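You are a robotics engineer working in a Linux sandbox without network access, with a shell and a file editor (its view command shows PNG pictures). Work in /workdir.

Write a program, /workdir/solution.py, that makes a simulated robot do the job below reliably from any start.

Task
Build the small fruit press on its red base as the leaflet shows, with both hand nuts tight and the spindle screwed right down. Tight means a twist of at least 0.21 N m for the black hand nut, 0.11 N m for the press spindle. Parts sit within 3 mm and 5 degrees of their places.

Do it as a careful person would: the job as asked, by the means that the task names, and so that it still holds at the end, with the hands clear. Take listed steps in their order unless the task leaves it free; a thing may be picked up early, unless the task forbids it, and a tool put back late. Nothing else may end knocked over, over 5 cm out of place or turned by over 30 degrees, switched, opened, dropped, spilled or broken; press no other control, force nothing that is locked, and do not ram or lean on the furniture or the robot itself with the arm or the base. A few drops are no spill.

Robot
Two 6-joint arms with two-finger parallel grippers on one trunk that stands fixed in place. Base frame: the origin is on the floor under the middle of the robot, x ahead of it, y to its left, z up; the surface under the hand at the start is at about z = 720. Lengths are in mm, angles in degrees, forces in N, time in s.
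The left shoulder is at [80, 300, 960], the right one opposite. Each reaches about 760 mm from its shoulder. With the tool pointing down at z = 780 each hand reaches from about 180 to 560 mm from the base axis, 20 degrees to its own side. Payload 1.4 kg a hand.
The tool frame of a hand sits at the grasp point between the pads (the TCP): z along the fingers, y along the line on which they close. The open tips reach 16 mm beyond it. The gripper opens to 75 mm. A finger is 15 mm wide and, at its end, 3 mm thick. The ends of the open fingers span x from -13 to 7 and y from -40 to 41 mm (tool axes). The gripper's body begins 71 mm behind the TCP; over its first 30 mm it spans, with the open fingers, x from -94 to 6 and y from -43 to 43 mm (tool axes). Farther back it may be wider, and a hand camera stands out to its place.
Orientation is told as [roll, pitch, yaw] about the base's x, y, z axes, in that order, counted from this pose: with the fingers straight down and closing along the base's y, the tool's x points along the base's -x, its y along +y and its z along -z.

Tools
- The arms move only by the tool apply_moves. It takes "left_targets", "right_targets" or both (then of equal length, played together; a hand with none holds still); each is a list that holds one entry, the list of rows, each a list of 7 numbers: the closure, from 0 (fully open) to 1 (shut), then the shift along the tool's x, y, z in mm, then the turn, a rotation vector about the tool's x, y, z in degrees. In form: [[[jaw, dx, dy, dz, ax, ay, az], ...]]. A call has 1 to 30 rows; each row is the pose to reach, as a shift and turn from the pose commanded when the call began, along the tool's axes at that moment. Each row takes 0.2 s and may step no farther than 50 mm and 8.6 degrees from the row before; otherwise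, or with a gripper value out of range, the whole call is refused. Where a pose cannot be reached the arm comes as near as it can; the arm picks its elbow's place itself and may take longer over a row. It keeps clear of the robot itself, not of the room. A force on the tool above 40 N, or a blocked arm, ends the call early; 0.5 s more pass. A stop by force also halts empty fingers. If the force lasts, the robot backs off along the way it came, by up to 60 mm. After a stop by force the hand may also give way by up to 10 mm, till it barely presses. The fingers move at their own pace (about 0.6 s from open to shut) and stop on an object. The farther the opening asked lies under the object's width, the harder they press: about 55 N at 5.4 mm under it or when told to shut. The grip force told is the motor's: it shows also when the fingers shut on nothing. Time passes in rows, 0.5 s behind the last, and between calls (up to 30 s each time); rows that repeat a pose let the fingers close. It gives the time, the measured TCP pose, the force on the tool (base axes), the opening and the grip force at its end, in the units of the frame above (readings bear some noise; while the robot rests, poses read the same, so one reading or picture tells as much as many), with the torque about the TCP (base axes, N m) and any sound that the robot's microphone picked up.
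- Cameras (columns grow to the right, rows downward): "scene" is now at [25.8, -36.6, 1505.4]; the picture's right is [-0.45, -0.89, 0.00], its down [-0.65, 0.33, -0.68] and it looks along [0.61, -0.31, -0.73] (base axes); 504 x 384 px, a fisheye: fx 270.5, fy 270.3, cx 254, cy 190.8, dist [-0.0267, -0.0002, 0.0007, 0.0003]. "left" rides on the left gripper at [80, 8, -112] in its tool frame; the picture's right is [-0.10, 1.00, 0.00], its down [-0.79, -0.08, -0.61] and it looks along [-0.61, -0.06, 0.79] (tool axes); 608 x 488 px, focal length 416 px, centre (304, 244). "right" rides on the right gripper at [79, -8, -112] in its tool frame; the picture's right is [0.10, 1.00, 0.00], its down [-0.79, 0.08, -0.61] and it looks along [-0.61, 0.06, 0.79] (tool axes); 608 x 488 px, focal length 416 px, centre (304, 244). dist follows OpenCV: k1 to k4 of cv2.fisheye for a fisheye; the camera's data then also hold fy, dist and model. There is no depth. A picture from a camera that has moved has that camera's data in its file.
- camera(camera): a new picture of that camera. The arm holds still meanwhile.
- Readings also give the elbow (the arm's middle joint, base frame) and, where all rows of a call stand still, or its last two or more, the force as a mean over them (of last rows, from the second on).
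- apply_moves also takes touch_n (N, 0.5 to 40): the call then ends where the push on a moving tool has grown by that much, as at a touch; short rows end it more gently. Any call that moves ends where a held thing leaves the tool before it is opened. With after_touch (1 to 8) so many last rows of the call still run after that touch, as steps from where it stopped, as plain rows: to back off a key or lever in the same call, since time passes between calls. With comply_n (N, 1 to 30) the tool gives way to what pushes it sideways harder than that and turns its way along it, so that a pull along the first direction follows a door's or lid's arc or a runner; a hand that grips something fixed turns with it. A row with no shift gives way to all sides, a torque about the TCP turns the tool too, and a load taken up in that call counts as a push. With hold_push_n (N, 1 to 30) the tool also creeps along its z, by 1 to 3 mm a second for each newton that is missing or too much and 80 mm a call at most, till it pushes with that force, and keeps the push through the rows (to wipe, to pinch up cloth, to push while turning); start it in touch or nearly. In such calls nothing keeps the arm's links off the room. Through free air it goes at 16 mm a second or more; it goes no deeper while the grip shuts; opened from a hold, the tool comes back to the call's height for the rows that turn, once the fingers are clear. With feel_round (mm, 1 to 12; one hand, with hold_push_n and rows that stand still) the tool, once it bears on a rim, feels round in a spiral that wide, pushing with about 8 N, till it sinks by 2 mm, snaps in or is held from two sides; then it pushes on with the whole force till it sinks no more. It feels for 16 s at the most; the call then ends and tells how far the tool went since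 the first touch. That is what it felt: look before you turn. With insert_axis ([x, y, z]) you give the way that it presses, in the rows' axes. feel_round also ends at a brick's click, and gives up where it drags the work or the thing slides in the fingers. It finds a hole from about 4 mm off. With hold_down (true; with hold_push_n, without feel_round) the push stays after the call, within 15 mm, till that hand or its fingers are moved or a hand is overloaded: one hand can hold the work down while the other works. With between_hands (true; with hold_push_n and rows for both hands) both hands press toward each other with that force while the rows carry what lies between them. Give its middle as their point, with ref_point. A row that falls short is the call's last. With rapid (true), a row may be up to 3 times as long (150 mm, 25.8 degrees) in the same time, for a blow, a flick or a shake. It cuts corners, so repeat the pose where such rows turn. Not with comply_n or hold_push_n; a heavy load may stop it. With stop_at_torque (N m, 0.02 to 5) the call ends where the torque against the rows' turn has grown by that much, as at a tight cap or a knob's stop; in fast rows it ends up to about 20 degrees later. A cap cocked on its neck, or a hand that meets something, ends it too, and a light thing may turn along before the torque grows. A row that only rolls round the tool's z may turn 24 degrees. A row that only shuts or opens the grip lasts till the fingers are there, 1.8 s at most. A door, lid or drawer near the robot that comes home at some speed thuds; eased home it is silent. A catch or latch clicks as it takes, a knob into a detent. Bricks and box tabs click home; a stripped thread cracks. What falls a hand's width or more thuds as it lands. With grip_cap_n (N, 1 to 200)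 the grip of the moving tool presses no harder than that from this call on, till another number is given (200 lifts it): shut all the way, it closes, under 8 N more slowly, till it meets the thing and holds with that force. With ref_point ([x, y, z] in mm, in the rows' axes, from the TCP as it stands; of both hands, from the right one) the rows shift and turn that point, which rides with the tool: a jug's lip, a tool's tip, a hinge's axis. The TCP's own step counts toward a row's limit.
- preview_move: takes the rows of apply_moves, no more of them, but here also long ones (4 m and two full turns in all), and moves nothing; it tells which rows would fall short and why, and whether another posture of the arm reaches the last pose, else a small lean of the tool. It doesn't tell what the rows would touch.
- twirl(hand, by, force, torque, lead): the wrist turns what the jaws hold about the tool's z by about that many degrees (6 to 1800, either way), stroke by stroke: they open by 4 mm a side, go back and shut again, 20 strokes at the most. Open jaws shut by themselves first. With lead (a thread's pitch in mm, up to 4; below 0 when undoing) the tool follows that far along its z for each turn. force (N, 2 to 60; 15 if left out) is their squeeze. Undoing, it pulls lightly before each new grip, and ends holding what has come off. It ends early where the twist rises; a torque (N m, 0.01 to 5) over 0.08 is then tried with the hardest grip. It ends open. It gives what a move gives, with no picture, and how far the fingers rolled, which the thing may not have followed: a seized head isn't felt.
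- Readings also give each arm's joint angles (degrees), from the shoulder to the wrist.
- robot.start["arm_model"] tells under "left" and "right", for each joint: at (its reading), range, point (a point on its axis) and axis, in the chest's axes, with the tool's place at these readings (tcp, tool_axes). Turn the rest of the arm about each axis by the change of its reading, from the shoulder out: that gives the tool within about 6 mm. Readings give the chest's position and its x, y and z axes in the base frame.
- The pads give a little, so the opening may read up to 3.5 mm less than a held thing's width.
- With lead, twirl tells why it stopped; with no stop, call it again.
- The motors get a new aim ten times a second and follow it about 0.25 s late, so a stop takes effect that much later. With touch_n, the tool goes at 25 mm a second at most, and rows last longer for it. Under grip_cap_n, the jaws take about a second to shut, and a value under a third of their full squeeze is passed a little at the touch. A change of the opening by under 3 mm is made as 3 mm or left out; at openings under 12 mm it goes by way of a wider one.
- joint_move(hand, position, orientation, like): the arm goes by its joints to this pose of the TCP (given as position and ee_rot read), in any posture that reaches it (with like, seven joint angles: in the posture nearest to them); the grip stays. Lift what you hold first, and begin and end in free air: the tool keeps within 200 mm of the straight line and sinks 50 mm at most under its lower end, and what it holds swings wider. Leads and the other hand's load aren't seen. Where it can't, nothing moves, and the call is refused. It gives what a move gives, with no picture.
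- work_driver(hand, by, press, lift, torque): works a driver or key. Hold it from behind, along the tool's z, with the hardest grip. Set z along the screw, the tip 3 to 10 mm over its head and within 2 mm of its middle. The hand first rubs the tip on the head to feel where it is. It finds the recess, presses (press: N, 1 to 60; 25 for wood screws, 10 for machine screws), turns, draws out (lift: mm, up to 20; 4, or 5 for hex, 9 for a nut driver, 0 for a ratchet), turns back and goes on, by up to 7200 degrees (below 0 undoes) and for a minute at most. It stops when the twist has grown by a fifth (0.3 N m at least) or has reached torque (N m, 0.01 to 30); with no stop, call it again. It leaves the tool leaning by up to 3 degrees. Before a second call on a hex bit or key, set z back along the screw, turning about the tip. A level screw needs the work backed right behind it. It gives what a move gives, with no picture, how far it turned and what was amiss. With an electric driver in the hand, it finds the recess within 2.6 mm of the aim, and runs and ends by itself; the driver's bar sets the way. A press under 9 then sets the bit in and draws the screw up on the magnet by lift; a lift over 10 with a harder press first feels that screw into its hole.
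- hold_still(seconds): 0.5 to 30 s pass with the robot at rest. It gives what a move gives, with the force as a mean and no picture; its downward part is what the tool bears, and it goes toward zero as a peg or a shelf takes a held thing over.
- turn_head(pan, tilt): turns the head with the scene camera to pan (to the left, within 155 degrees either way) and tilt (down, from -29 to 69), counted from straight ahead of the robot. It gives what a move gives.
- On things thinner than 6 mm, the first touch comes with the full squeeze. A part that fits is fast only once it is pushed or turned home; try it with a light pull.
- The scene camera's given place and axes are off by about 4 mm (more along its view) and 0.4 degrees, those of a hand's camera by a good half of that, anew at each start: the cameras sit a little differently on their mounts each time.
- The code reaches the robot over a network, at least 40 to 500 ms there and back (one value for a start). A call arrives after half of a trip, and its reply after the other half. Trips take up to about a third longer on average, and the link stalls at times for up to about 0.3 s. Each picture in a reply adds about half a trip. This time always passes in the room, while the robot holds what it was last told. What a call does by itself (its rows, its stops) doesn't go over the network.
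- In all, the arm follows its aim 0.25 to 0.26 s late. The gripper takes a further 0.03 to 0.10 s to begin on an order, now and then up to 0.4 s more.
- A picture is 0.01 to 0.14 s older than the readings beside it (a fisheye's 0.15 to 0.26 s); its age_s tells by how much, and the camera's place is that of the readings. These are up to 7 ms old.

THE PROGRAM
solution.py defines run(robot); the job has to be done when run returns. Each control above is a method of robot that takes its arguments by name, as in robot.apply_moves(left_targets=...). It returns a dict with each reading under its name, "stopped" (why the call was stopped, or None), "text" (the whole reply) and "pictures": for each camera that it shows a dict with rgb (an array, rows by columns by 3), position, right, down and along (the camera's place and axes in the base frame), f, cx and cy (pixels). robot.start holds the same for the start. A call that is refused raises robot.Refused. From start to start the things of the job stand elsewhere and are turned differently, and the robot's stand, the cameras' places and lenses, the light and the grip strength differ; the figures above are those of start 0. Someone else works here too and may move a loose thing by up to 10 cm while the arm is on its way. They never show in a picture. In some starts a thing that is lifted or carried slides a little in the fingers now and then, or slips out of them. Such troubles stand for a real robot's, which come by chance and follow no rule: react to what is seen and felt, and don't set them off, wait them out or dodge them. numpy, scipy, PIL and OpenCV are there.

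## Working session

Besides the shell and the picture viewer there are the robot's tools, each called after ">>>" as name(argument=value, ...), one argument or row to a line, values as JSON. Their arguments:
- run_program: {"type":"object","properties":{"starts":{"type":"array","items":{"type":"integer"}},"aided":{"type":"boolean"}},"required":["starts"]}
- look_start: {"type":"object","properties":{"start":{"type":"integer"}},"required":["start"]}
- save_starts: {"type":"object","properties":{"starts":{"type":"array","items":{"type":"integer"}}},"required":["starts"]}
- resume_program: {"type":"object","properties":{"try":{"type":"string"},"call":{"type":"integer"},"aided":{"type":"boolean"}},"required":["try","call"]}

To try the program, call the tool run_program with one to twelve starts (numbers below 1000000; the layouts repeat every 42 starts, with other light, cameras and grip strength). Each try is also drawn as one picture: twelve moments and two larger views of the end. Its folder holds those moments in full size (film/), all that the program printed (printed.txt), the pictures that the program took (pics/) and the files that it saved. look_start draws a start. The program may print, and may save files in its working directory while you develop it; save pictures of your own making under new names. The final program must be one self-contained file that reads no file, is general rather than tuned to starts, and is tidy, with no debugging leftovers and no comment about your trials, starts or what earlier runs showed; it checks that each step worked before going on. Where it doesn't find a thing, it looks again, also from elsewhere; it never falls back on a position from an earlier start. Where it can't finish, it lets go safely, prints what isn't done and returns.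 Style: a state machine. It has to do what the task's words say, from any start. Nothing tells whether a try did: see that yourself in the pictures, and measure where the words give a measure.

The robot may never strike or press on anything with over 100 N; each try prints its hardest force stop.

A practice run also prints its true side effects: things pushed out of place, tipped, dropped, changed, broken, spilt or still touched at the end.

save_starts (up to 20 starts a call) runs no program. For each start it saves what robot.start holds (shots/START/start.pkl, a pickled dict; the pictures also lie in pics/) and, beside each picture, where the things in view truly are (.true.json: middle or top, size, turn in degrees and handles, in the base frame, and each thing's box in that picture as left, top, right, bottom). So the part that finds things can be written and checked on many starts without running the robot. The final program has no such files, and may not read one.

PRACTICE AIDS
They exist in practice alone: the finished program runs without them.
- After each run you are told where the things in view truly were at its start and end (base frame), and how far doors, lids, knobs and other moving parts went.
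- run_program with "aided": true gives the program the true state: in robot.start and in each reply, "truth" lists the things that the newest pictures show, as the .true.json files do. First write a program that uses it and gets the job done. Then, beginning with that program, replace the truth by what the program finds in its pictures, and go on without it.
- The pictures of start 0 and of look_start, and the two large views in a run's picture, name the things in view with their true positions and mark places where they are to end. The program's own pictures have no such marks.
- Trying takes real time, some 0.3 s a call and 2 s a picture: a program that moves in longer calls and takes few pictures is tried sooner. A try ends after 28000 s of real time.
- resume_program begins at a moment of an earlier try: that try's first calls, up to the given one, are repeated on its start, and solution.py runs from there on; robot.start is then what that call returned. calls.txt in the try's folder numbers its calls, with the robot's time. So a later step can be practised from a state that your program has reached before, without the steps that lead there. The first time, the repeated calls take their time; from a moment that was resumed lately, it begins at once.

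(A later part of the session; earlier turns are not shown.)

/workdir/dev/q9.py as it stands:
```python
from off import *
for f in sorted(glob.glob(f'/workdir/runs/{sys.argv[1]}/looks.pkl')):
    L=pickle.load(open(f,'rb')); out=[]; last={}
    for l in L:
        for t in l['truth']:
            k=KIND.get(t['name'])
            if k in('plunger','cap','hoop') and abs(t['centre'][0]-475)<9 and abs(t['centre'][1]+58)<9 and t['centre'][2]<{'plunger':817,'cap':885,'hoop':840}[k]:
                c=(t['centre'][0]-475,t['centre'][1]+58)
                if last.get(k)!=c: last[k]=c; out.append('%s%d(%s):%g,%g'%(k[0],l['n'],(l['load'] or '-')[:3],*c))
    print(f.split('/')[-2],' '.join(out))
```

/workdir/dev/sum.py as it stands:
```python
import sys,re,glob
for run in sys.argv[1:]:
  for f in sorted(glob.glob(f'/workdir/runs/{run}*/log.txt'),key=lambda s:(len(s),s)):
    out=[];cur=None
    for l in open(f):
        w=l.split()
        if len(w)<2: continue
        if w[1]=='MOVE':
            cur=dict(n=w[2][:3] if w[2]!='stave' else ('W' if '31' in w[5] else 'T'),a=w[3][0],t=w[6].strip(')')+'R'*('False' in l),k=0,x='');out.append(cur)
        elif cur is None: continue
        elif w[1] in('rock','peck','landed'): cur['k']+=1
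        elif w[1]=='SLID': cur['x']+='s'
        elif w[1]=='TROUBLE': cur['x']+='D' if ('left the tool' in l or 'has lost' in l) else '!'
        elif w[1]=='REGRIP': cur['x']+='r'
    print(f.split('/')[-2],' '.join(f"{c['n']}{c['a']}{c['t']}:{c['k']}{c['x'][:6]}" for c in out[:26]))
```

>>> run_program(
  starts=[67,68,71,72,74,75,76,77],
  aided=true,
)

```text
start 67: the program ran to its end; ended at 2013 s after 942 calls; force stops 0; side effects: none; picture: runs/041_start67/film.png
truly, at the start (base frame, mm): brass thrust cap middle [325.0, 207.0, 733.0], turned -89.0 degrees; oak stave middle [379.0, 110.0, 778.0], turned 3.0 degrees; oak stave middle [422.0, 112.0, 778.0], turned 3.0 degrees; iron hoop middle [427.0, -372.0, 730.0], turned -91.0 degrees; oak stave middle [465.0, 114.0, 778.0], turned 3.0 degrees; oak stave middle [508.0, 116.0, 778.0], turned 3.0 degrees; wooden plunger middle [646.0, -365.0, 789.0], turned -117.0 degrees; oak stave middle [445.0, -228.0, 778.0], turned 1.0 degrees; oak stave middle [488.0, -227.0, 778.0], turned 1.0 degrees; oak stave middle [551.0, 118.0, 778.0], turned 3.0 degrees; oak stave middle [531.0, -226.0, 778.0], turned 1.0 degrees; oak stave middle [574.0, -225.0, 778.0], turned 1.0 degrees; oak stave middle [402.0, -228.0, 778.0], turned 1.0 degrees; red crossbar middle [328.0, -87.0, 729.0], turned -89.0 degrees; black hand nut middle [385.0, 196.0, 736.0], turned -89.0 degrees; black hand nut middle [442.0, 220.0, 736.0], turned -89.0 degrees
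truly, at the end (base frame, mm): oak stave middle [527.0, -96.0, 796.0], turned -37.0 degrees; iron hoop middle [475.0, -58.0, 838.0], turned -59.0 degrees; oak stave middle [424.0, -96.0, 796.0], turned 37.0 degrees; oak stave middle [411.0, -59.0, 796.0], turned 0.0 degrees; wooden plunger middle [474.0, -58.0, 815.0], turned -74.0 degrees; oak stave middle [527.0, -20.0, 796.0], turned 36.0 degrees; oak stave middle [495.0, -119.0, 796.0], turned -72.0 degrees; oak stave middle [423.0, -21.0, 796.0], turned -36.0 degrees; red crossbar middle [476.0, -59.0, 904.0], turned -90.0 degrees; black hand nut middle [475.0, 47.0, 923.0], turned -67.0 degrees; black hand nut middle [475.0, -163.0, 923.0], turned -138.0 degrees; press spindle middle [476.0, -59.0, 928.0], turned -97.0 degrees; stem thermometer middle [398.0, -614.0, 762.0], turned -90.0 degrees; yellow heater middle [388.0, -532.0, 742.0], turned -90.0 degrees; incubator parts board middle [388.0, -602.0, 743.0], turned -90.0 degrees; blue filler stopper middle [356.0, -682.0, 736.0], turned -90.0 degrees
The press is built.
left 0 troubles 0

start 68: the program ran to its end; ended at 1909 s after 949 calls; force stops 0; side effects: none; picture: runs/041_start68/film.png
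truly, at the start (base frame, mm): brass thrust cap middle [445.0, 248.0, 733.0], turned -92.0 degrees; oak stave middle [354.0, 143.0, 778.0], turned 3.0 degrees; oak stave middle [397.0, 145.0, 778.0], turned 3.0 degrees; iron hoop middle [432.0, -387.0, 730.0], turned -95.0 degrees; oak stave middle [440.0, 148.0, 778.0], turned 3.0 degrees; oak stave middle [483.0, 150.0, 778.0], turned 3.0 degrees; oak stave middle [420.0, -240.0, 778.0], turned 4.0 degrees; oak stave middle [463.0, -237.0, 778.0], turned 4.0 degrees; oak stave middle [526.0, 153.0, 778.0], turned 3.0 degrees; oak stave middle [506.0, -234.0, 778.0], turned 4.0 degrees; oak stave middle [549.0, -232.0, 778.0], turned 4.0 degrees; oak stave middle [378.0, -243.0, 778.0], turned 4.0 degrees; red crossbar middle [309.0, -143.0, 729.0], turned -94.0 degrees; black hand nut middle [505.0, 235.0, 736.0], turned -92.0 degrees; black hand nut middle [563.0, 257.0, 736.0], turned -92.0 degrees; press spindle middle [634.0, 243.0, 763.0], turned -92.0 degrees
truly, at the end (base frame, mm): oak stave middle [423.0, -21.0, 796.0], turned -36.0 degrees; oak stave middle [527.0, -96.0, 796.0], turned -36.0 degrees; iron hoop middle [476.0, -57.0, 838.0], turned -90.0 degrees; oak stave middle [423.0, -96.0, 796.0], turned 36.0 degrees; wooden plunger middle [477.0, -58.0, 815.0], turned -61.0 degrees; oak stave middle [527.0, -20.0, 796.0], turned 36.0 degrees; oak stave middle [411.0, -58.0, 796.0], turned -1.0 degrees; oak stave middle [495.0, -119.0, 796.0], turned -72.0 degrees; red crossbar middle [474.0, -59.0, 904.0], turned -90.0 degrees; black hand nut middle [475.0, 47.0, 923.0], turned -82.0 degrees; black hand nut middle [475.0, -163.0, 923.0], turned -145.0 degrees; press spindle middle [474.0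, -59.0, 928.0], turned -92.0 degrees; stem thermometer middle [398.0, -614.0, 762.0], turned -90.0 degrees; yellow heater middle [388.0, -532.0, 742.0], turned -90.0 degrees; incubator parts board middle [388.0, -602.0, 743.0], turned -90.0 degrees; blue filler stopper middle [356.0, -682.0, 736.0], turned -90.0 degrees
The press is built.
left 0 troubles 1

start 71: the program ran to its end; ended at 1834 s after 942 calls; force stops 0; side effects: none; picture: runs/041_start71/film.png
truly, at the start (base frame, mm): brass thrust cap middle [359.0, 219.0, 733.0], turned -81.0 degrees; oak stave middle [389.0, 120.0, 778.0], turned 0.0 degrees; oak stave middle [432.0, 120.0, 778.0], turned 0.0 degrees; iron hoop middle [401.0, -362.0, 730.0], turned -84.0 degrees; oak stave middle [475.0, 120.0, 778.0], turned 0.0 degrees; oak stave middle [518.0, 120.0, 778.0], turned 0.0 degrees; wooden plunger middle [570.0, -344.0, 789.0], turned -70.0 degrees; oak stave middle [480.0, -230.0, 778.0], turned 5.0 degrees; oak stave middle [522.0, -226.0, 778.0], turned 5.0 degrees; oak stave middle [561.0, 120.0, 778.0], turned 0.0 degrees; oak stave middle [565.0, -223.0, 778.0], turned 5.0 degrees; oak stave middle [608.0, -219.0, 778.0], turned 5.0 degrees; oak stave middle [437.0, -234.0, 778.0], turned 5.0 degrees; red crossbar middle [306.0, -52.0, 729.0], turned -92.0 degrees; black hand nut middle [420.0, 216.0, 736.0], turned -81.0 degrees; black hand nut middle [474.0, 249.0, 736.0], turned -81.0 degrees
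truly, at the end (base frame, mm): oak stave middle [423.0, -21.0, 796.0], turned -36.0 degrees; oak stave middle [527.0, -96.0, 796.0], turned -36.0 degrees; iron hoop middle [475.0, -59.0, 838.0], turned -54.0 degrees; oak stave middle [423.0, -96.0, 796.0], turned 36.0 degrees; wooden plunger middle [476.0, -59.0, 815.0], turned -29.0 degrees; oak stave middle [527.0, -21.0, 796.0], turned 36.0 degrees; oak stave middle [411.0, -58.0, 796.0], turned 0.0 degrees; oak stave middle [495.0, -119.0, 796.0], turned 108.0 degrees; red crossbar middle [475.0, -58.0, 904.0], turned -91.0 degrees; black hand nut middle [475.0, 47.0, 923.0], turned -136.0 degrees; black hand nut middle [475.0, -163.0, 923.0], turned 0.0 degrees; press spindle middle [475.0, -58.0, 928.0], turned -96.0 degrees; stem thermometer middle [398.0, -614.0, 762.0], turned -90.0 degrees; yellow heater middle [388.0, -532.0, 742.0], turned -90.0 degrees; incubator parts board middle [388.0, -602.0, 743.0], turned -90.0 degrees; blue filler stopper middle [356.0, -682.0, 736.0], turned -90.0 degrees
The press is built.
left 0 troubles 1

start 72: the program ran to its end; ended at 2084 s after 919 calls; force stops 0; side effects: none; picture: runs/041_start72/film.png
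truly, at the start (base frame, mm): brass thrust cap middle [432.0, 241.0, 733.0], turned -85.0 degrees; oak stave middle [357.0, 135.0, 778.0], turned -4.0 degrees; oak stave middle [399.0, 132.0, 778.0], turned -4.0 degrees; iron hoop middle [399.0, -376.0, 730.0], turned -97.0 degrees; oak stave middle [442.0, 129.0, 778.0], turned -4.0 degrees; oak stave middle [485.0, 125.0, 778.0], turned -4.0 degrees; wooden plunger middle [560.0, -352.0, 789.0], turned -92.0 degrees; oak stave middle [414.0, -241.0, 778.0], turned 4.0 degrees; oak stave middle [457.0, -238.0, 778.0], turned 4.0 degrees; oak stave middle [528.0, 122.0, 778.0], turned -4.0 degrees; oak stave middle [500.0, -235.0, 778.0], turned 4.0 degrees; oak stave middle [543.0, -232.0, 778.0], turned 4.0 degrees; oak stave middle [371.0, -245.0, 778.0], turned 4.0 degrees; red crossbar middle [328.0, -59.0, 729.0], turned -86.0 degrees; black hand nut middle [493.0, 233.0, 736.0], turned -85.0 degrees; black hand nut middle [549.0, 262.0, 736.0], turned -85.0 degrees
truly, at the end (base frame, mm): oak stave middle [527.0, -21.0, 796.0], turned 36.0 degrees; iron hoop middle [475.0, -58.0, 838.0], turned -54.0 degrees; oak stave middle [423.0, -96.0, 796.0], turned 36.0 degrees; oak stave middle [411.0, -58.0, 796.0], turned 0.0 degrees; wooden plunger middle [476.0, -59.0, 815.0], turned -62.0 degrees; oak stave middle [527.0, -96.0, 796.0], turned -36.0 degrees; oak stave middle [423.0, -21.0, 796.0], turned -36.0 degrees; oak stave middle [494.0, -119.0, 796.0], turned -72.0 degrees; red crossbar middle [474.0, -59.0, 904.0], turned -90.0 degrees; black hand nut middle [475.0, 47.0, 923.0], turned -132.0 degrees; black hand nut middle [475.0, -163.0, 923.0], turned -136.0 degrees; press spindle middle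 [474.0, -59.0, 928.0], turned -93.0 degrees; stem thermometer middle [398.0, -614.0, 762.0], turned -90.0 degrees; yellow heater middle [388.0, -532.0, 742.0], turned -90.0 degrees; incubator parts board middle [388.0, -602.0, 743.0], turned -90.0 degrees; blue filler stopper middle [356.0, -682.0, 736.0], turned -90.0 degrees
The press is built.
left 0 troubles 1

start 74: the program ran to its end; ended at 1687 s after 897 calls; force stops 0; side effects: none; picture: runs/041_start74/film.png
truly, at the start (base frame, mm): brass thrust cap middle [359.0, 227.0, 733.0], turned -93.0 degrees; oak stave middle [398.0, 111.0, 778.0], turned 3.0 degrees; oak stave middle [441.0, 113.0, 778.0], turned 3.0 degrees; iron hoop middle [369.0, -388.0, 730.0], turned -95.0 degrees; oak stave middle [484.0, 116.0, 778.0], turned 3.0 degrees; oak stave middle [527.0, 118.0, 778.0], turned 3.0 degrees; wooden plunger middle [579.0, -345.0, 789.0], turned -87.0 degrees; oak stave middle [440.0, -247.0, 778.0], turned -1.0 degrees; oak stave middle [483.0, -248.0, 778.0], turned -1.0 degrees; oak stave middle [570.0, 120.0, 778.0], turned 3.0 degrees; oak stave middle [526.0, -248.0, 778.0], turned -1.0 degrees; oak stave middle [569.0, -248.0, 778.0], turned -1.0 degrees; oak stave middle [397.0, -247.0, 778.0], turned -1.0 degrees; red crossbar middle [302.0, -79.0, 729.0], turned -89.0 degrees; black hand nut middle [418.0, 212.0, 736.0], turned -93.0 degrees; black hand nut middle [478.0, 232.0, 736.0], turned -93.0 degrees
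truly, at the end (base frame, mm): oak stave middle [527.0, -96.0, 796.0], turned -36.0 degrees; iron hoop middle [474.0, -58.0, 838.0], turned -53.0 degrees; oak stave middle [423.0, -96.0, 796.0], turned 36.0 degrees; oak stave middle [423.0, -21.0, 796.0], turned -36.0 degrees; wooden plunger middle [475.0, -57.0, 815.0], turned -46.0 degrees; oak stave middle [527.0, -21.0, 796.0], turned 36.0 degrees; oak stave middle [411.0, -58.0, 796.0], turned 0.0 degrees; oak stave middle [495.0, -119.0, 796.0], turned -72.0 degrees; red crossbar middle [475.0, -59.0, 904.0], turned -90.0 degrees; black hand nut middle [475.0, 47.0, 923.0], turned -102.0 degrees; black hand nut middle [475.0, -163.0, 923.0], turned -99.0 degrees; press spindle middle [475.0, -59.0, 928.0], turned -85.0 degrees; stem thermometer middle [398.0, -614.0, 762.0], turned -90.0 degrees; yellow heater middle [388.0, -532.0, 742.0], turned -90.0 degrees; incubator parts board middle [388.0, -602.0, 743.0], turned -90.0 degrees; blue filler stopper middle [356.0, -682.0, 736.0], turned -90.0 degrees
The press is built.
left 0 troubles 0

start 75: the program ran to its end; ended at 2163 s after 1056 calls; force stops 0; side effects: none; picture: runs/041_start75/film.png
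truly, at the start (base frame, mm): brass thrust cap middle [416.0, 244.0, 733.0], turned -95.0 degrees; oak stave middle [378.0, 135.0, 778.0], turned -3.0 degrees; oak stave middle [421.0, 132.0, 778.0], turned -3.0 degrees; iron hoop middle [382.0, -373.0, 730.0], turned -105.0 degrees; oak stave middle [464.0, 130.0, 778.0], turned -3.0 degrees; oak stave middle [507.0, 127.0, 778.0], turned -3.0 degrees; wooden plunger middle [659.0, -358.0, 789.0], turned -95.0 degrees; oak stave middle [432.0, -236.0, 778.0], turned 0.0 degrees; oak stave middle [475.0, -236.0, 778.0], turned 0.0 degrees; oak stave middle [550.0, 125.0, 778.0], turned -3.0 degrees; oak stave middle [518.0, -236.0, 778.0], turned 0.0 degrees; oak stave middle [561.0, -236.0, 778.0], turned 0.0 degrees; oak stave middle [389.0, -236.0, 778.0], turned 0.0 degrees; red crossbar middle [311.0, 25.0, 729.0], turned -96.0 degrees; black hand nut middle [475.0, 227.0, 736.0], turned -95.0 degrees; black hand nut middle [535.0, 245.0, 736.0], turned -95.0 degrees
truly, at the end (base frame, mm): oak stave middle [527.0, -96.0, 796.0], turned -36.0 degrees; iron hoop middle [476.0, -57.0, 838.0], turned -63.0 degrees; oak stave middle [423.0, -96.0, 796.0], turned 37.0 degrees; oak stave middle [423.0, -20.0, 796.0], turned -35.0 degrees; wooden plunger middle [476.0, -59.0, 815.0], turned -54.0 degrees; oak stave middle [527.0, -20.0, 796.0], turned 36.0 degrees; oak stave middle [411.0, -58.0, 796.0], turned 0.0 degrees; oak stave middle [495.0, -119.0, 796.0], turned -72.0 degrees; red crossbar middle [475.0, -59.0, 904.0], turned -90.0 degrees; black hand nut middle [475.0, 47.0, 923.0], turned -104.0 degrees; black hand nut middle [475.0, -163.0, 923.0], turned -169.0 degrees; press spindle middle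 [475.0, -59.0, 928.0], turned -94.0 degrees; stem thermometer middle [398.0, -614.0, 762.0], turned -90.0 degrees; yellow heater middle [388.0, -532.0, 742.0], turned -90.0 degrees; incubator parts board middle [388.0, -602.0, 743.0], turned -90.0 degrees; blue filler stopper middle [356.0, -682.0, 736.0], turned -90.0 degrees
The press is built.
left 0 troubles 1

start 76: the program ran to its end; ended at 1874 s after 958 calls; force stops 0; side effects: none; picture: runs/041_start76/film.png
truly, at the start (base frame, mm): brass thrust cap middle [373.0, 252.0, 733.0], turned -88.0 degrees; oak stave middle [405.0, 151.0, 778.0], turned -17.0 degrees; oak stave middle [447.0, 138.0, 778.0], turned -17.0 degrees; iron hoop middle [418.0, -368.0, 730.0], turned -89.0 degrees; oak stave middle [488.0, 126.0, 778.0], turned -17.0 degrees; oak stave middle [529.0, 113.0, 778.0], turned -17.0 degrees; wooden plunger middle [638.0, -372.0, 789.0], turned -82.0 degrees; oak stave middle [447.0, -234.0, 778.0], turned -5.0 degrees; oak stave middle [490.0, -237.0, 778.0], turned -5.0 degrees; oak stave middle [570.0, 101.0, 778.0], turned -17.0 degrees; oak stave middle [533.0, -241.0, 778.0], turned -5.0 degrees; oak stave middle [576.0, -244.0, 778.0], turned -5.0 degrees; oak stave middle [404.0, -231.0, 778.0], turned -5.0 degrees; red crossbar middle [313.0, -105.0, 729.0], turned -84.0 degrees; black hand nut middle [433.0, 242.0, 736.0], turned -88.0 degrees; black hand nut middle [490.0, 268.0, 736.0], turned -88.0 degrees
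truly, at the end (base frame, mm): oak stave middle [527.0, -96.0, 796.0], turned -36.0 degrees; oak stave middle [423.0, -96.0, 796.0], turned 36.0 degrees; iron hoop middle [474.0, -57.0, 838.0], turned -46.0 degrees; oak stave middle [423.0, -21.0, 796.0], turned -36.0 degrees; wooden plunger middle [475.0, -59.0, 815.0], turned -52.0 degrees; oak stave middle [527.0, -21.0, 796.0], turned 36.0 degrees; oak stave middle [411.0, -58.0, 796.0], turned 0.0 degrees; oak stave middle [495.0, -119.0, 796.0], turned -72.0 degrees; red crossbar middle [475.0, -58.0, 904.0], turned -90.0 degrees; black hand nut middle [475.0, 47.0, 923.0], turned -92.0 degrees; black hand nut middle [475.0, -163.0, 923.0], turned -156.0 degrees; press spindle middle [475.0, -58.0, 928.0], turned -99.0 degrees; stem thermometer middle [398.0, -614.0, 762.0], turned -90.0 degrees; yellow heater middle [388.0, -532.0, 742.0], turned -90.0 degrees; incubator parts board middle [388.0, -602.0, 743.0], turned -90.0 degrees; blue filler stopper middle [356.0, -682.0, 736.0], turned -90.0 degrees
The press is built.
left 0 troubles 2

start 77: the program ran to its end; ended at 2118 s after 1018 calls; force stops 0; side effects: none; picture: runs/041_start77/film.png
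truly, at the start (base frame, mm): brass thrust cap middle [473.0, 237.0, 733.0], turned -95.0 degrees; oak stave middle [384.0, 116.0, 778.0], turned -2.0 degrees; oak stave middle [427.0, 114.0, 778.0], turned -2.0 degrees; iron hoop middle [401.0, -362.0, 730.0], turned -97.0 degrees; oak stave middle [470.0, 113.0, 778.0], turned -2.0 degrees; oak stave middle [513.0, 111.0, 778.0], turned -2.0 degrees; wooden plunger middle [573.0, -359.0, 789.0], turned -107.0 degrees; oak stave middle [432.0, -236.0, 778.0], turned 0.0 degrees; oak stave middle [475.0, -236.0, 778.0], turned 0.0 degrees; oak stave middle [556.0, 109.0, 778.0], turned -2.0 degrees; oak stave middle [518.0, -236.0, 778.0], turned 0.0 degrees; oak stave middle [561.0, -236.0, 778.0], turned 0.0 degrees; oak stave middle [389.0, -236.0, 778.0], turned 0.0 degrees; red crossbar middle [311.0, 10.0, 729.0], turned -89.0 degrees; black hand nut middle [531.0, 219.0, 736.0], turned -95.0 degrees; black hand nut middle [591.0, 237.0, 736.0], turned -95.0 degrees
truly, at the end (base frame, mm): oak stave middle [423.0, -21.0, 796.0], turned -36.0 degrees; oak stave middle [527.0, -96.0, 796.0], turned -36.0 degrees; iron hoop middle [474.0, -58.0, 838.0], turned -63.0 degrees; oak stave middle [423.0, -96.0, 796.0], turned 36.0 degrees; wooden plunger middle [474.0, -58.0, 815.0], turned -65.0 degrees; oak stave middle [494.0, -119.0, 796.0], turned -72.0 degrees; oak stave middle [411.0, -58.0, 796.0], turned 0.0 degrees; oak stave middle [527.0, -20.0, 796.0], turned 36.0 degrees; red crossbar middle [475.0, -59.0, 904.0], turned -90.0 degrees; black hand nut middle [475.0, 47.0, 923.0], turned -103.0 degrees; black hand nut middle [475.0, -163.0, 923.0], turned -129.0 degrees; press spindle middle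 [475.0, -59.0, 928.0], turned -91.0 degrees; stem thermometer middle [398.0, -614.0, 762.0], turned -90.0 degrees; yellow heater middle [388.0, -532.0, 742.0], turned -90.0 degrees; incubator parts board middle [388.0, -602.0, 743.0], turned -90.0 degrees; blue filler stopper middle [356.0, -682.0, 736.0], turned -90.0 degrees
The press is built.
left 0 troubles 2
```

```bash
cd /workdir && python3 dev/sum.py 041; for s in 67 68 71 72 74 75 76 77; do echo == $s; grep -hE "OFFSET review|SHOVE|TROUBLE|REGRIP|STOCK|NUDGE hoop|STOP" runs/041_start$s/log.txt | grep -v "STOP.*torque" | cut -c1-150; done; cd dev; python3 q9.py '041*'
```

```text
041_start67 Wr30:1 Wr35:1 Tr40:1 Wr5:1 Wl25:1 Wr35:1 Wr35:1 Wl45:2 Tr20:1 Tl30:1 hoor15:1 plur35:1 capr30:1 cror35:2 nutl25:1 nutl15:0 nutr30:1 spil45:2
041_start68 Wr30:1 Wr35:1 Tl40:1 Wr5:1 Wl25:1 Wr30:1 Wr30:1 Tr10:1 Tr25:1 Tl25:1 hoor15:0! hoor15:1 plur35:1 capl30:1 cror30:1 nutl25:1 nutl20:0 nutr15:1 spil45:1
041_start71 Wr30:1 Wr35:1 Tl40:2 Wr5:1 Wl25:1 Wr30:1 Wr30:1 Tr10:1 Tr25:1 Tl30:1 hoor15:1s plur20:1 capl30:1 cror30:1 nutl25:0! nutl25:1 nutl0:0 nutr35:1 spil45:1s
041_start72 Wr30:1 Wr30:1 Tr40:1 Wr10:1 Wl25:1 Wr30:1 Wr30:1 Tr10:1 Wl20:1 Tl25:1 hoor15:1 plur20:1 capl30:1 cror30:1 nutl25:0! nutl25:1 nutl0:0 nutr20:1 spil45:1
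041_start74 Wr30:1 Wr35:1 Wr40:1 Wr10:1 Wl30:1 Wr30:1 Wr30:1 Tr10:1 Wl20:1 Tl30:1 hoor15:1 plur20:1 capl30:1s cror30:1 nutl25:1 nutl20:0 nutr35:1 spil45:1
041_start75 Wr30:1 Wr35:2 Tr40:0srs Tr40:1s Wr10:1 Wl25:1 Wr30:1 Wr30:1 Tr10:1 Wl20:1 Tl25:1 hoor15:1 plur35:1 capl30:0D capl30:1 cror30:1 nutl25:1 nutl25:0 nutr20:1 spil45:1
041_start76 Wr30:1 Wl40:1 Wl10:1 Wr10:1 Wl25:1 Wr30:1 Wr30:1 Tr10:1s Wl20:1 Tl25:1 hoor15:1 plur30:1 capl30:1 cror30:0D cror30:0! crol40:1 nutl20:1 nutl20:0 nutr20:1 spil40:1
041_start77 Wr30:0sr Wr40:1 Wr35:1 Tl40:2s!rs Tl40:1s Wr10:1 Wl25:1 Wr30:1 Wr30:1 Tr10:1 Tr25:1 Tl25:1 hoor15:1s plur20:1 capl30:1 cror25:1s nutl25:1 nutl25:0! nutl0:0 nutr20:1 spil45:1
== 67
189 STOCK missing [] [('sta', 375, 114, 728, 1), ('sta', 418, 117, 728, 1), ('sta', 461, 119, 728, 1), ('sta', 504, 121, 728, 1), ('sta', 547, 124, 72
851 NUDGE hoop left 4.68 40 132
868 NUDGE hoop right 9.39 10 24
1007 SHOVE [-0.94 -0.34  0.  ]
1759 OFFSET review [ 0.01  0.04 -0.  ] 2
== 68
186 STOCK missing [] [('sta', 347, 142, 728, 0), ('sta', 390, 145, 728, 0), ('sta', 432, 148, 728, 0), ('sta', 475, 151, 728, 1), ('sta', 518, 154, 72
771 TROUBLE the hoop is not where it was
822 STOCK missing [] [('cro', 303, -142, 719, 1), ('hoo', 368, -389, 719, 1), ('plu', 644, -364, 720, 2), ('nut', 496, 235, 726, 2), ('nut', 555, 258,
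1055 SHOVE [-0.83 -0.55  0.  ]
1762 OFFSET review [0.79 1.01 0.  ] 0
== 71
187 STOCK missing [] [('sta', 390, 124, 728, 2), ('sta', 433, 123, 728, 2), ('sta', 476, 123, 728, 2), ('sta', 519, 122, 728, 2), ('sta', 562, 122, 72
789 NUDGE hoop left 6.54 35 120
931 SHOVE [-0.27 -0.96  0.  ]
1012 TROUBLE the nut is not where it was
1060 STOCK missing [] [('nut', 510, 231, 726, 3), ('nut', 422, 220, 726, 3), ('spi', 549, 250, 726, -1)]
1656 OFFSET review [-0.28 -0.5   0.  ] 1
== 72
193 STOCK missing [] [('sta', 356, 135, 728, 1), ('sta', 398, 132, 728, 0), ('sta', 441, 129, 728, 0), ('sta', 484, 126, 728, 1), ('sta', 527, 123, 72
993 SHOVE [-0.27 -0.96  0.  ]
1080 TROUBLE the nut is not where it was
1123 STOCK missing [] [('nut', 549, 233, 726, 1), ('nut', 492, 235, 726, 1), ('spi', 620, 257, 726, -1)]
1808 OFFSET review [0.68 0.84 0.  ] 0
== 74
184 STOCK missing [] [('sta', 393, 111, 728, 1), ('sta', 436, 113, 728, 1), ('sta', 479, 115, 728, 0), ('sta', 522, 117, 728, 0), ('sta', 565, 119, 72
898 SHOVE [-0.96  0.28  0.  ]
1565 OFFSET review [-0.82  0.2  -0.  ] 0
== 75
186 STOCK missing [] [('sta', 380, 134, 728, 1), ('sta', 423, 131, 728, 1), ('sta', 465, 128, 728, 1), ('sta', 508, 126, 728, 1), ('sta', 551, 123, 72
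424 REGRIP
908 NUDGE hoop left 7.78 35 120
997 STOP stopped in row 6 (left hand): the held thing left the tool; the commanded pose is now the measured one []
997 TROUBLE the left arm was stopped: stopped in row 6 (left hand): the held thing left the tool; the commanded pose is now the measured one
1081 STOCK missing [] [('cro', 312, 25, 718, 2), ('nut', 537, 243, 726, 1), ('nut', 477, 225, 726, 1), ('spi', 607, 224, 725, -1), ('cap', 417, 243, 7
1152 SHOVE [0.72 0.69 0.  ]
1840 OFFSET review [3.43 2.32 0.  ] 1
1840 NUDGE hoop left 3.46 40 120
1862 OFFSET review [2.08 0.94 0.  ] 2
1863 NUDGE hoop left 4.13 40 120
1884 OFFSET review [2.8  1.77 0.  ] 3
1885 NUDGE hoop left 3.94 40 120
1907 OFFSET review [ 1.92  1.61 -0.  ] 4
1907 NUDGE hoop left 3.4 40 120
1929 OFFSET review [ 1.9   1.65 -0.  ] 5
1929 NUDGE hoop left 3.22 40 120
1950 OFFSET review [ 1.37  1.55 -0.  ] 6
== 76
167 STOCK missing [] [('sta', 403, 146, 728, 0), ('sta', 444, 133, 728, 1), ('sta', 486, 121, 728, 1), ('sta', 527, 109, 728, 1), ('sta', 568, 96, 728
771 NUDGE hoop right 6.88 10 168
882 SHOVE [-0.58 -0.82  0.  ]
908 STOP stopped in row 6 (right hand): the held thing left the tool; the commanded pose is now the measured one []
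908 TROUBLE the right arm was stopped: stopped in row 6 (right hand): the held thing left the tool; the commanded pose is now the measured one
1034 STOCK missing [] [('cro', 306, -117, 718, 1), ('nut', 430, 237, 726, 1), ('nut', 487, 263, 725, 1), ('spi', 559, 254, 726, -1)]
1058 TROUBLE the crossbar is not where it was
1103 STOCK missing [] [('cro', 334, -170, 719, 1), ('nut', 430, 236, 725, 1), ('nut', 487, 263, 725, 1), ('spi', 559, 253, 726, -1)]
1766 OFFSET review [-1.29  1.08 -0.  ] 1
== 77
179 STOCK missing [] [('sta', 384, 114, 728, 2), ('sta', 427, 112, 728, 1), ('sta', 470, 109, 728, 1), ('sta', 513, 107, 728, 1), ('sta', 556, 105, 72
278 REGRIP
521 TROUBLE the stave has slid in the fingers
524 REGRIP
982 NUDGE hoop right 9.06 0 84
1132 SHOVE [-0.96  0.28  0.  ]
1510 TROUBLE the nut is not where it was
1550 STOCK missing [] [('nut', 546, 244, 725, 3), ('spi', 663, 214, 726, -1)]
1886 OFFSET review [-0.42  0.6  -0.  ] 1
041_start67 h405(-):0,2 h418(-):-1,0 h431(-):0,0 p459(-):-1,-2 p470(-):0,0 c491(-):-2,-2 p491(-):-2,-2 c504(-):2,1 p504(-):1,1 c515(-):-1,0 p515(-):-1,0
041_start68 h419(-):0,1 p448(-):-2,-1 p459(-):3,0 p469(-):2,0 p480(-):-2,-1 c504(-):-3,-1 p504(-):-3,0 c518(-):3,0 p518(-):3,0 c528(-):1,0 p528(-):2,0 h539(-):1,1
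041_start71 h404(-):1,3 h417(-):-1,0 p444(-):-1,-3 p455(-):1,2 p463(-):0,0 c489(-):-1,1 p489(-):-2,1 c502(-):1,-1 p502(-):1,-1 h520(-):0,-1
041_start72 h388(-):0,1 p416(-):-2,-2 p427(-):0,0 c454(-):-2,2 p454(-):-2,2 c467(-):1,-1 p467(-):1,-1 h485(-):0,0
041_start74 h391(-):-1,0 p419(-):2,1 p430(-):1,0 c455(-):-1,2 p455(-):-1,2 c468(-):0,0 p468(-):0,1
041_start75 h438(-):1,2 h451(-):0,0 p479(-):2,1 p492(-):-1,0 c557(-):-2,1 p557(-):-2,1 c570(-):2,-1 p570(-):1,-1 h588(-):3,2 h924(-):2,1 h940(-):3,2 h956(-):2,1 h987(-):1,1
041_start76 h378(-):0,2 h387(-):0,1 p414(-):0,1 c440(-):-2,2 p440(-):-2,2 c453(-):0,-1 p453(-):0,-1 h471(-):-1,1
041_start77 h464(-):-2,-2 h473(-):0,-1 p499(-):-2,-2 p509(-):0,0 c537(-):-3,1 p537(-):-3,1 c547(-):-1,0 p547(-):-2,1 c557(-):0,0 p557(-):-1,0 h567(-):-1,0
```

```bash
cd /workdir && grep -hE "OFFSET|NUDGE|nudge|  base" runs/041_start75/log.txt | awk '/OFFSET review/{f=1} f' | head -34 | cut -c1-150; echo; grep -hE "OFFSET|NUDGE|nudge|  base|CHECK" runs/041_start68/log.txt | awk '/OFFSET plunger/{f=1} f' | head -50 | cut -c1-150
```

```text
1840 OFFSET review [3.43 2.32 0.  ] 1
1840 NUDGE hoop left 3.46 40 120
1848   base left [-0.56  1.42 -0.9  -0.01 -0.1   0.06] [30 43] [0.97 0.72]
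1851   nudge err [ 0.13  0.99 -0.34 -0.02  0.04 -0.2 ]
1852   nudged [ 0.02  1.06 -0.11 -0.03  0.04 -0.21] 16.5 [ 0.2 -0.3  0.6]
1862   base right [ 0.27  1.48  0.44  0.21 -0.03 -0.08] [135 100] [0.87 0.89]
1862 OFFSET review [2.08 0.94 0.  ] 2
1863 NUDGE hoop left 4.13 40 120
1871   base left [ 0.25  0.98 -1.25  0.08  0.04  0.02] [33 45] [1.   0.76]
1874   nudge err [-0.6   0.23  0.14  0.03 -0.14 -0.04]
1875   nudged [-0.99  0.15  0.09  0.02 -0.24 -0.15] 16.5 [-0.1 -2.1 -0.6]
1884   base right [ 0.07  1.47  0.12  0.1  -0.07 -0.04] [122 103] [0.82 0.9 ]
1884 OFFSET review [2.8  1.77 0.  ] 3
1885 NUDGE hoop left 3.94 40 120
1893   base left [ 0.38 -0.19  0.32 -0.03  0.08 -0.08] [31 24] [1.   0.44]
1895   nudge err [-0.26  0.19 -0.51 -0.06  0.22 -0.01]
1897   nudged [-0.21 -0.6  -0.4   0.34  0.11 -0.01] 16.5 [ 0.7 -0.6 -1.3]
1906   base right [-0.08  1.28  0.32  0.18 -0.05 -0.03] [113 112] [0.84 0.95]
1907 OFFSET review [ 1.92  1.61 -0.  ] 4
1907 NUDGE hoop left 3.4 40 120
1915   base left [-0.34  1.41 -0.9   0.01 -0.13  0.04] [25 50] [1.   0.75]
1918   nudge err [-0.77 -0.13 -0.2   0.07  0.05  0.06]
1919   nudged [-1.24 -0.31 -0.83  0.07 -0.06 -0.05] 16.5 [ 1.9 -1.3 -0.6]
1928   base right [ 0.5   1.06  0.01  0.15  0.01 -0.09] [126 101] [0.89 0.91]
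1929 OFFSET review [ 1.9   1.65 -0.  ] 5
1929 NUDGE hoop left 3.22 40 120
1937   base left [-0.63  1.54 -1.    0.02 -0.15  0.1 ] [30 44] [1.   0.73]
1939   nudge err [ 0.26  0.09  0.03 -0.17  0.2   0.06]
1940   nudged [-0.55  1.02 -0.33 -0.31  0.1  -0.1 ] 16.5 [ 0.   1.1 -0.1]
1949   base right [-0.12  0.76  0.    0.09 -0.04 -0.05] [121 105] [0.85 0.92]
1950 OFFSET review [ 1.37  1.55 -0.  ] 6
1971   base left [-0.22  0.01  0.29  0.02  0.03 -0.09] [ 0 25] [0. 1.]
1978   base right [-0.85  0.    0.06  0.06  0.04 -0.13] [ 9 97] [1.   0.93]
2011   base right [-1.   -0.01 -0.14  0.01 -0.06  0.01] [19 77] [1.   0.93]

945 OFFSET plunger [-2.32 -1.07  0.  ] 0
946 NUDGE plunger right 1.39 10 72
950   base right [ 0.07  0.1  -1.02  0.1   0.06  0.16] [51] [0.74]
953   nudge err [-0.19 -1.44 -2.43  0.36  0.1  -0.05]
953   nudged [-0.31 -1.13 -2.71  0.56  0.   -0.07] 29.0 [ 1.8  0.5 -0.2]
956   base right [-0.23  0.78  0.99 -0.09  0.1  -0.19] [68] [0.84]
956 CHECK plunger [ 2.73 -1.38  0.85  0.13 -0.    0.   -0.13] [121] [0.9]
956 OFFSET plunger [2.95 0.73 0.  ] 1
957 NUDGE plunger right 1.42 10 60
960   base right [ 0.21  0.08 -0.25  0.04  0.06  0.08] [57] [0.8]
962   nudge err [ 0.07  0.28 -0.19  0.12 -0.04  0.02]
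963   nudged [-0.51 -0.63  0.72 -0.09 -0.05 -0.02] 29.0 [ 1.  -0.3 -0.5]
966   base right [ 0.03  0.57 -0.35 -0.02 -0.01 -0.15] [64] [0.74]
966 CHECK plunger [ 1.92 -1.    1.32  0.12 -0.15  0.   -0.05] [121] [0.88]
967 OFFSET plunger [2.05 0.77 0.  ] 2
967 NUDGE plunger right 0.66 10 72
970   base right [ 0.03 -0.5  -1.25  0.15  0.04  0.14] [49] [0.84]
973   nudge err [ 0.95  2.1   1.31 -0.57  0.09  0.14]
974   nudged [ 0.98  1.78  1.51 -0.69 -0.01  0.04] 29.0 [-2.1 -0.9 -0.9]
976   base right [-0.31  0.91  0.99 -0.11  0.05 -0.16] [63] [0.84]
977 CHECK plunger [-1.65 -0.05  1.17  0.16 -0.09  0.   -0.09] [125] [0.91]
977 OFFSET plunger [-1.45 -0.7   0.  ] 3
977 CHECKPOINT s5 call 480 t 911.4
1005   base left [ 0.09  0.03 -0.04  0.06 -0.01  0.02] [47] [0.82]
1011   base left [ 0.48  0.13 -0.15  0.06  0.04  0.02] [69] [0.87]
1024   base left [ 0.11  0.11  0.13 -0.04  0.01  0.  ] [72] [0.81]
1025 CHECK cap [-0.4  -0.48 -0.59 -0.04  0.38  0.   -0.06] [48] [0.92]
1025 OFFSET cap [-2.87  0.03  0.  ] 0
1026 NUDGE cap right 8.48 20 120
1035   base right [ 0.19  0.26 -0.03  0.04 -0.07  0.2 ] [66] [0.78]
1038   nudge err [-2.62 -2.68 -3.5   0.44 -0.38 -0.38]
1039   nudged [-2.19 -1.24 -1.    0.39 -0.28 -0.27] 30.8 [2.5 0.3 0.3]
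1041   base right [ 0.31  0.13 -0.52  0.03  0.03 -0.11] [67] [0.81]
1042 CHECK cap [ 2.2   2.33 -0.35 -0.54  0.14  0.    0.12] [45] [0.9]
1042 OFFSET cap [2.91 0.15 0.  ] 1
1043 NUDGE cap right 7.94 20 120
1046   base right [-0.51 -0.3  -0.98  0.13 -0.08  0.05] [68] [0.81]
1048   nudge err [-0.17 -0.5  -0.8   0.13 -0.04 -0.07]
1049   nudged [-1.71 -2.44 -1.86  0.66 -0.33 -0.23] 30.8 [1.5 1.  0.3]
1053   base right [ 0.65  0.58  0.07 -0.07  0.07  0.02] [73] [0.8]
1053 CHECK cap [ 0.61  0.92  0.47 -0.29 -0.21  0.    0.06] [43] [0.9]
1054 OFFSET cap [1.31 0.5  0.  ] 2
1054 CHECKPOINT s4 call 528 t 994.3
1059   base right [ 0.15 -0.65 -0.06 -0.14  0.01  0.11] [94] [0.91]
1061   nudge err [ 0.17 -0.11 -0.1   0.33 -0.06  0.3 ]
1063   nudged [ 0.89 -1.68 -0.55  0.72  0.24  0.29] 16.1 [ 0.8 -0.4  0.4]
1089   base right [0. 0. 0. 0. 0. 0.] [0] [0.]
1097   base left [ 0.71 -0.6  -0.11 -0.02  0.17  0.  ] [93] [0.85]
1126   base right [ 0.07  0.02 -0.03 -0.01  0.01  0.  ] [8] [0.8]
1126 CHECK crossbar [-1.47  0.41 -0.5  -0.18  0.13 -0.02 -0.26] [76] [0.95]
```

```bash
cd /workdir; python3 dev/strip.py /workdir/solution.py; awk 'length>124 {print NR": "length": "$0}' solution.py
```

```text
unused local red {'b'}
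unused attrs set() lines 2653 longest 139
1071: 125:         gaps = np.min([self.room.stand.distance(carry(frame, camera) + part * distance * ways) for part in (0.3, 0.6, 1)], 0)
1095: 125:         choices = np.array(list(itertools.product(range(-60, 61, 15), range(0, 45, 5), distance + np.array([-60, -20, 20]))))
1191: 125:         self.cost = 0.06 * tilt + 0.12 * abs(point[0]) + 0.04 * point[2] + 0.25 * max(tilt + point[2] / 2 - 68, tilt - 38, 0)
1497: 126:         return untwist(pose(9 * Z - down * unit(arm.tool[2, :3] * (1, 0, 1))) @ twist((0, 0, 0, roll, tip, 0)) @ pose(-9 * Z))
1836: 128:     fit = max(map(fit_from, (height, *range(0, 16, 3))), key=lambda one: 3 * one.found[0] - 2 * one.expected[0] - abs(one.x[2]))
1915: 125:         slack = self.arm.reach(np.array([self.frame(angle, rise, 42) for angle in range(0, 360, 45) for rise in (0, 54)]))[1]
2124: 131:                 self.volumes[cue] = np.zeros((levels + 2 * self.rim, rows + 2 * self.rim, columns + 2 * self.rim), np.uint8), set()
2252: 127:                 shots = [shot for shot in self.shots if shot.view.within(shot.view.project(carry(inv(shot.eye), centre)), -30)]
2265: 125:         for match in sorted(matches, key=lambda match: 12 * (abs(match.frame[2, 3] - TABLE - heights[0]) > 3) - match.merit):
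2307: 132:         return rate_places(arm, thing, spun(self.seat, self.turns)) if self.turns else rate_turns(arm, thing, self.seat, FIRST_TURN)
2400: 131:                 shots = shots[-13:] + [shoot(arm, carry(self.room.base.frame, (*spot, 0)), yaw) for spot in SURVEY_SPOTS[arm.side]]
2401: 139:             missing = Survey(self.room, close + shots, bool(self.plan)).take_stock([step.name for step in self.steps], close and step.name)
```

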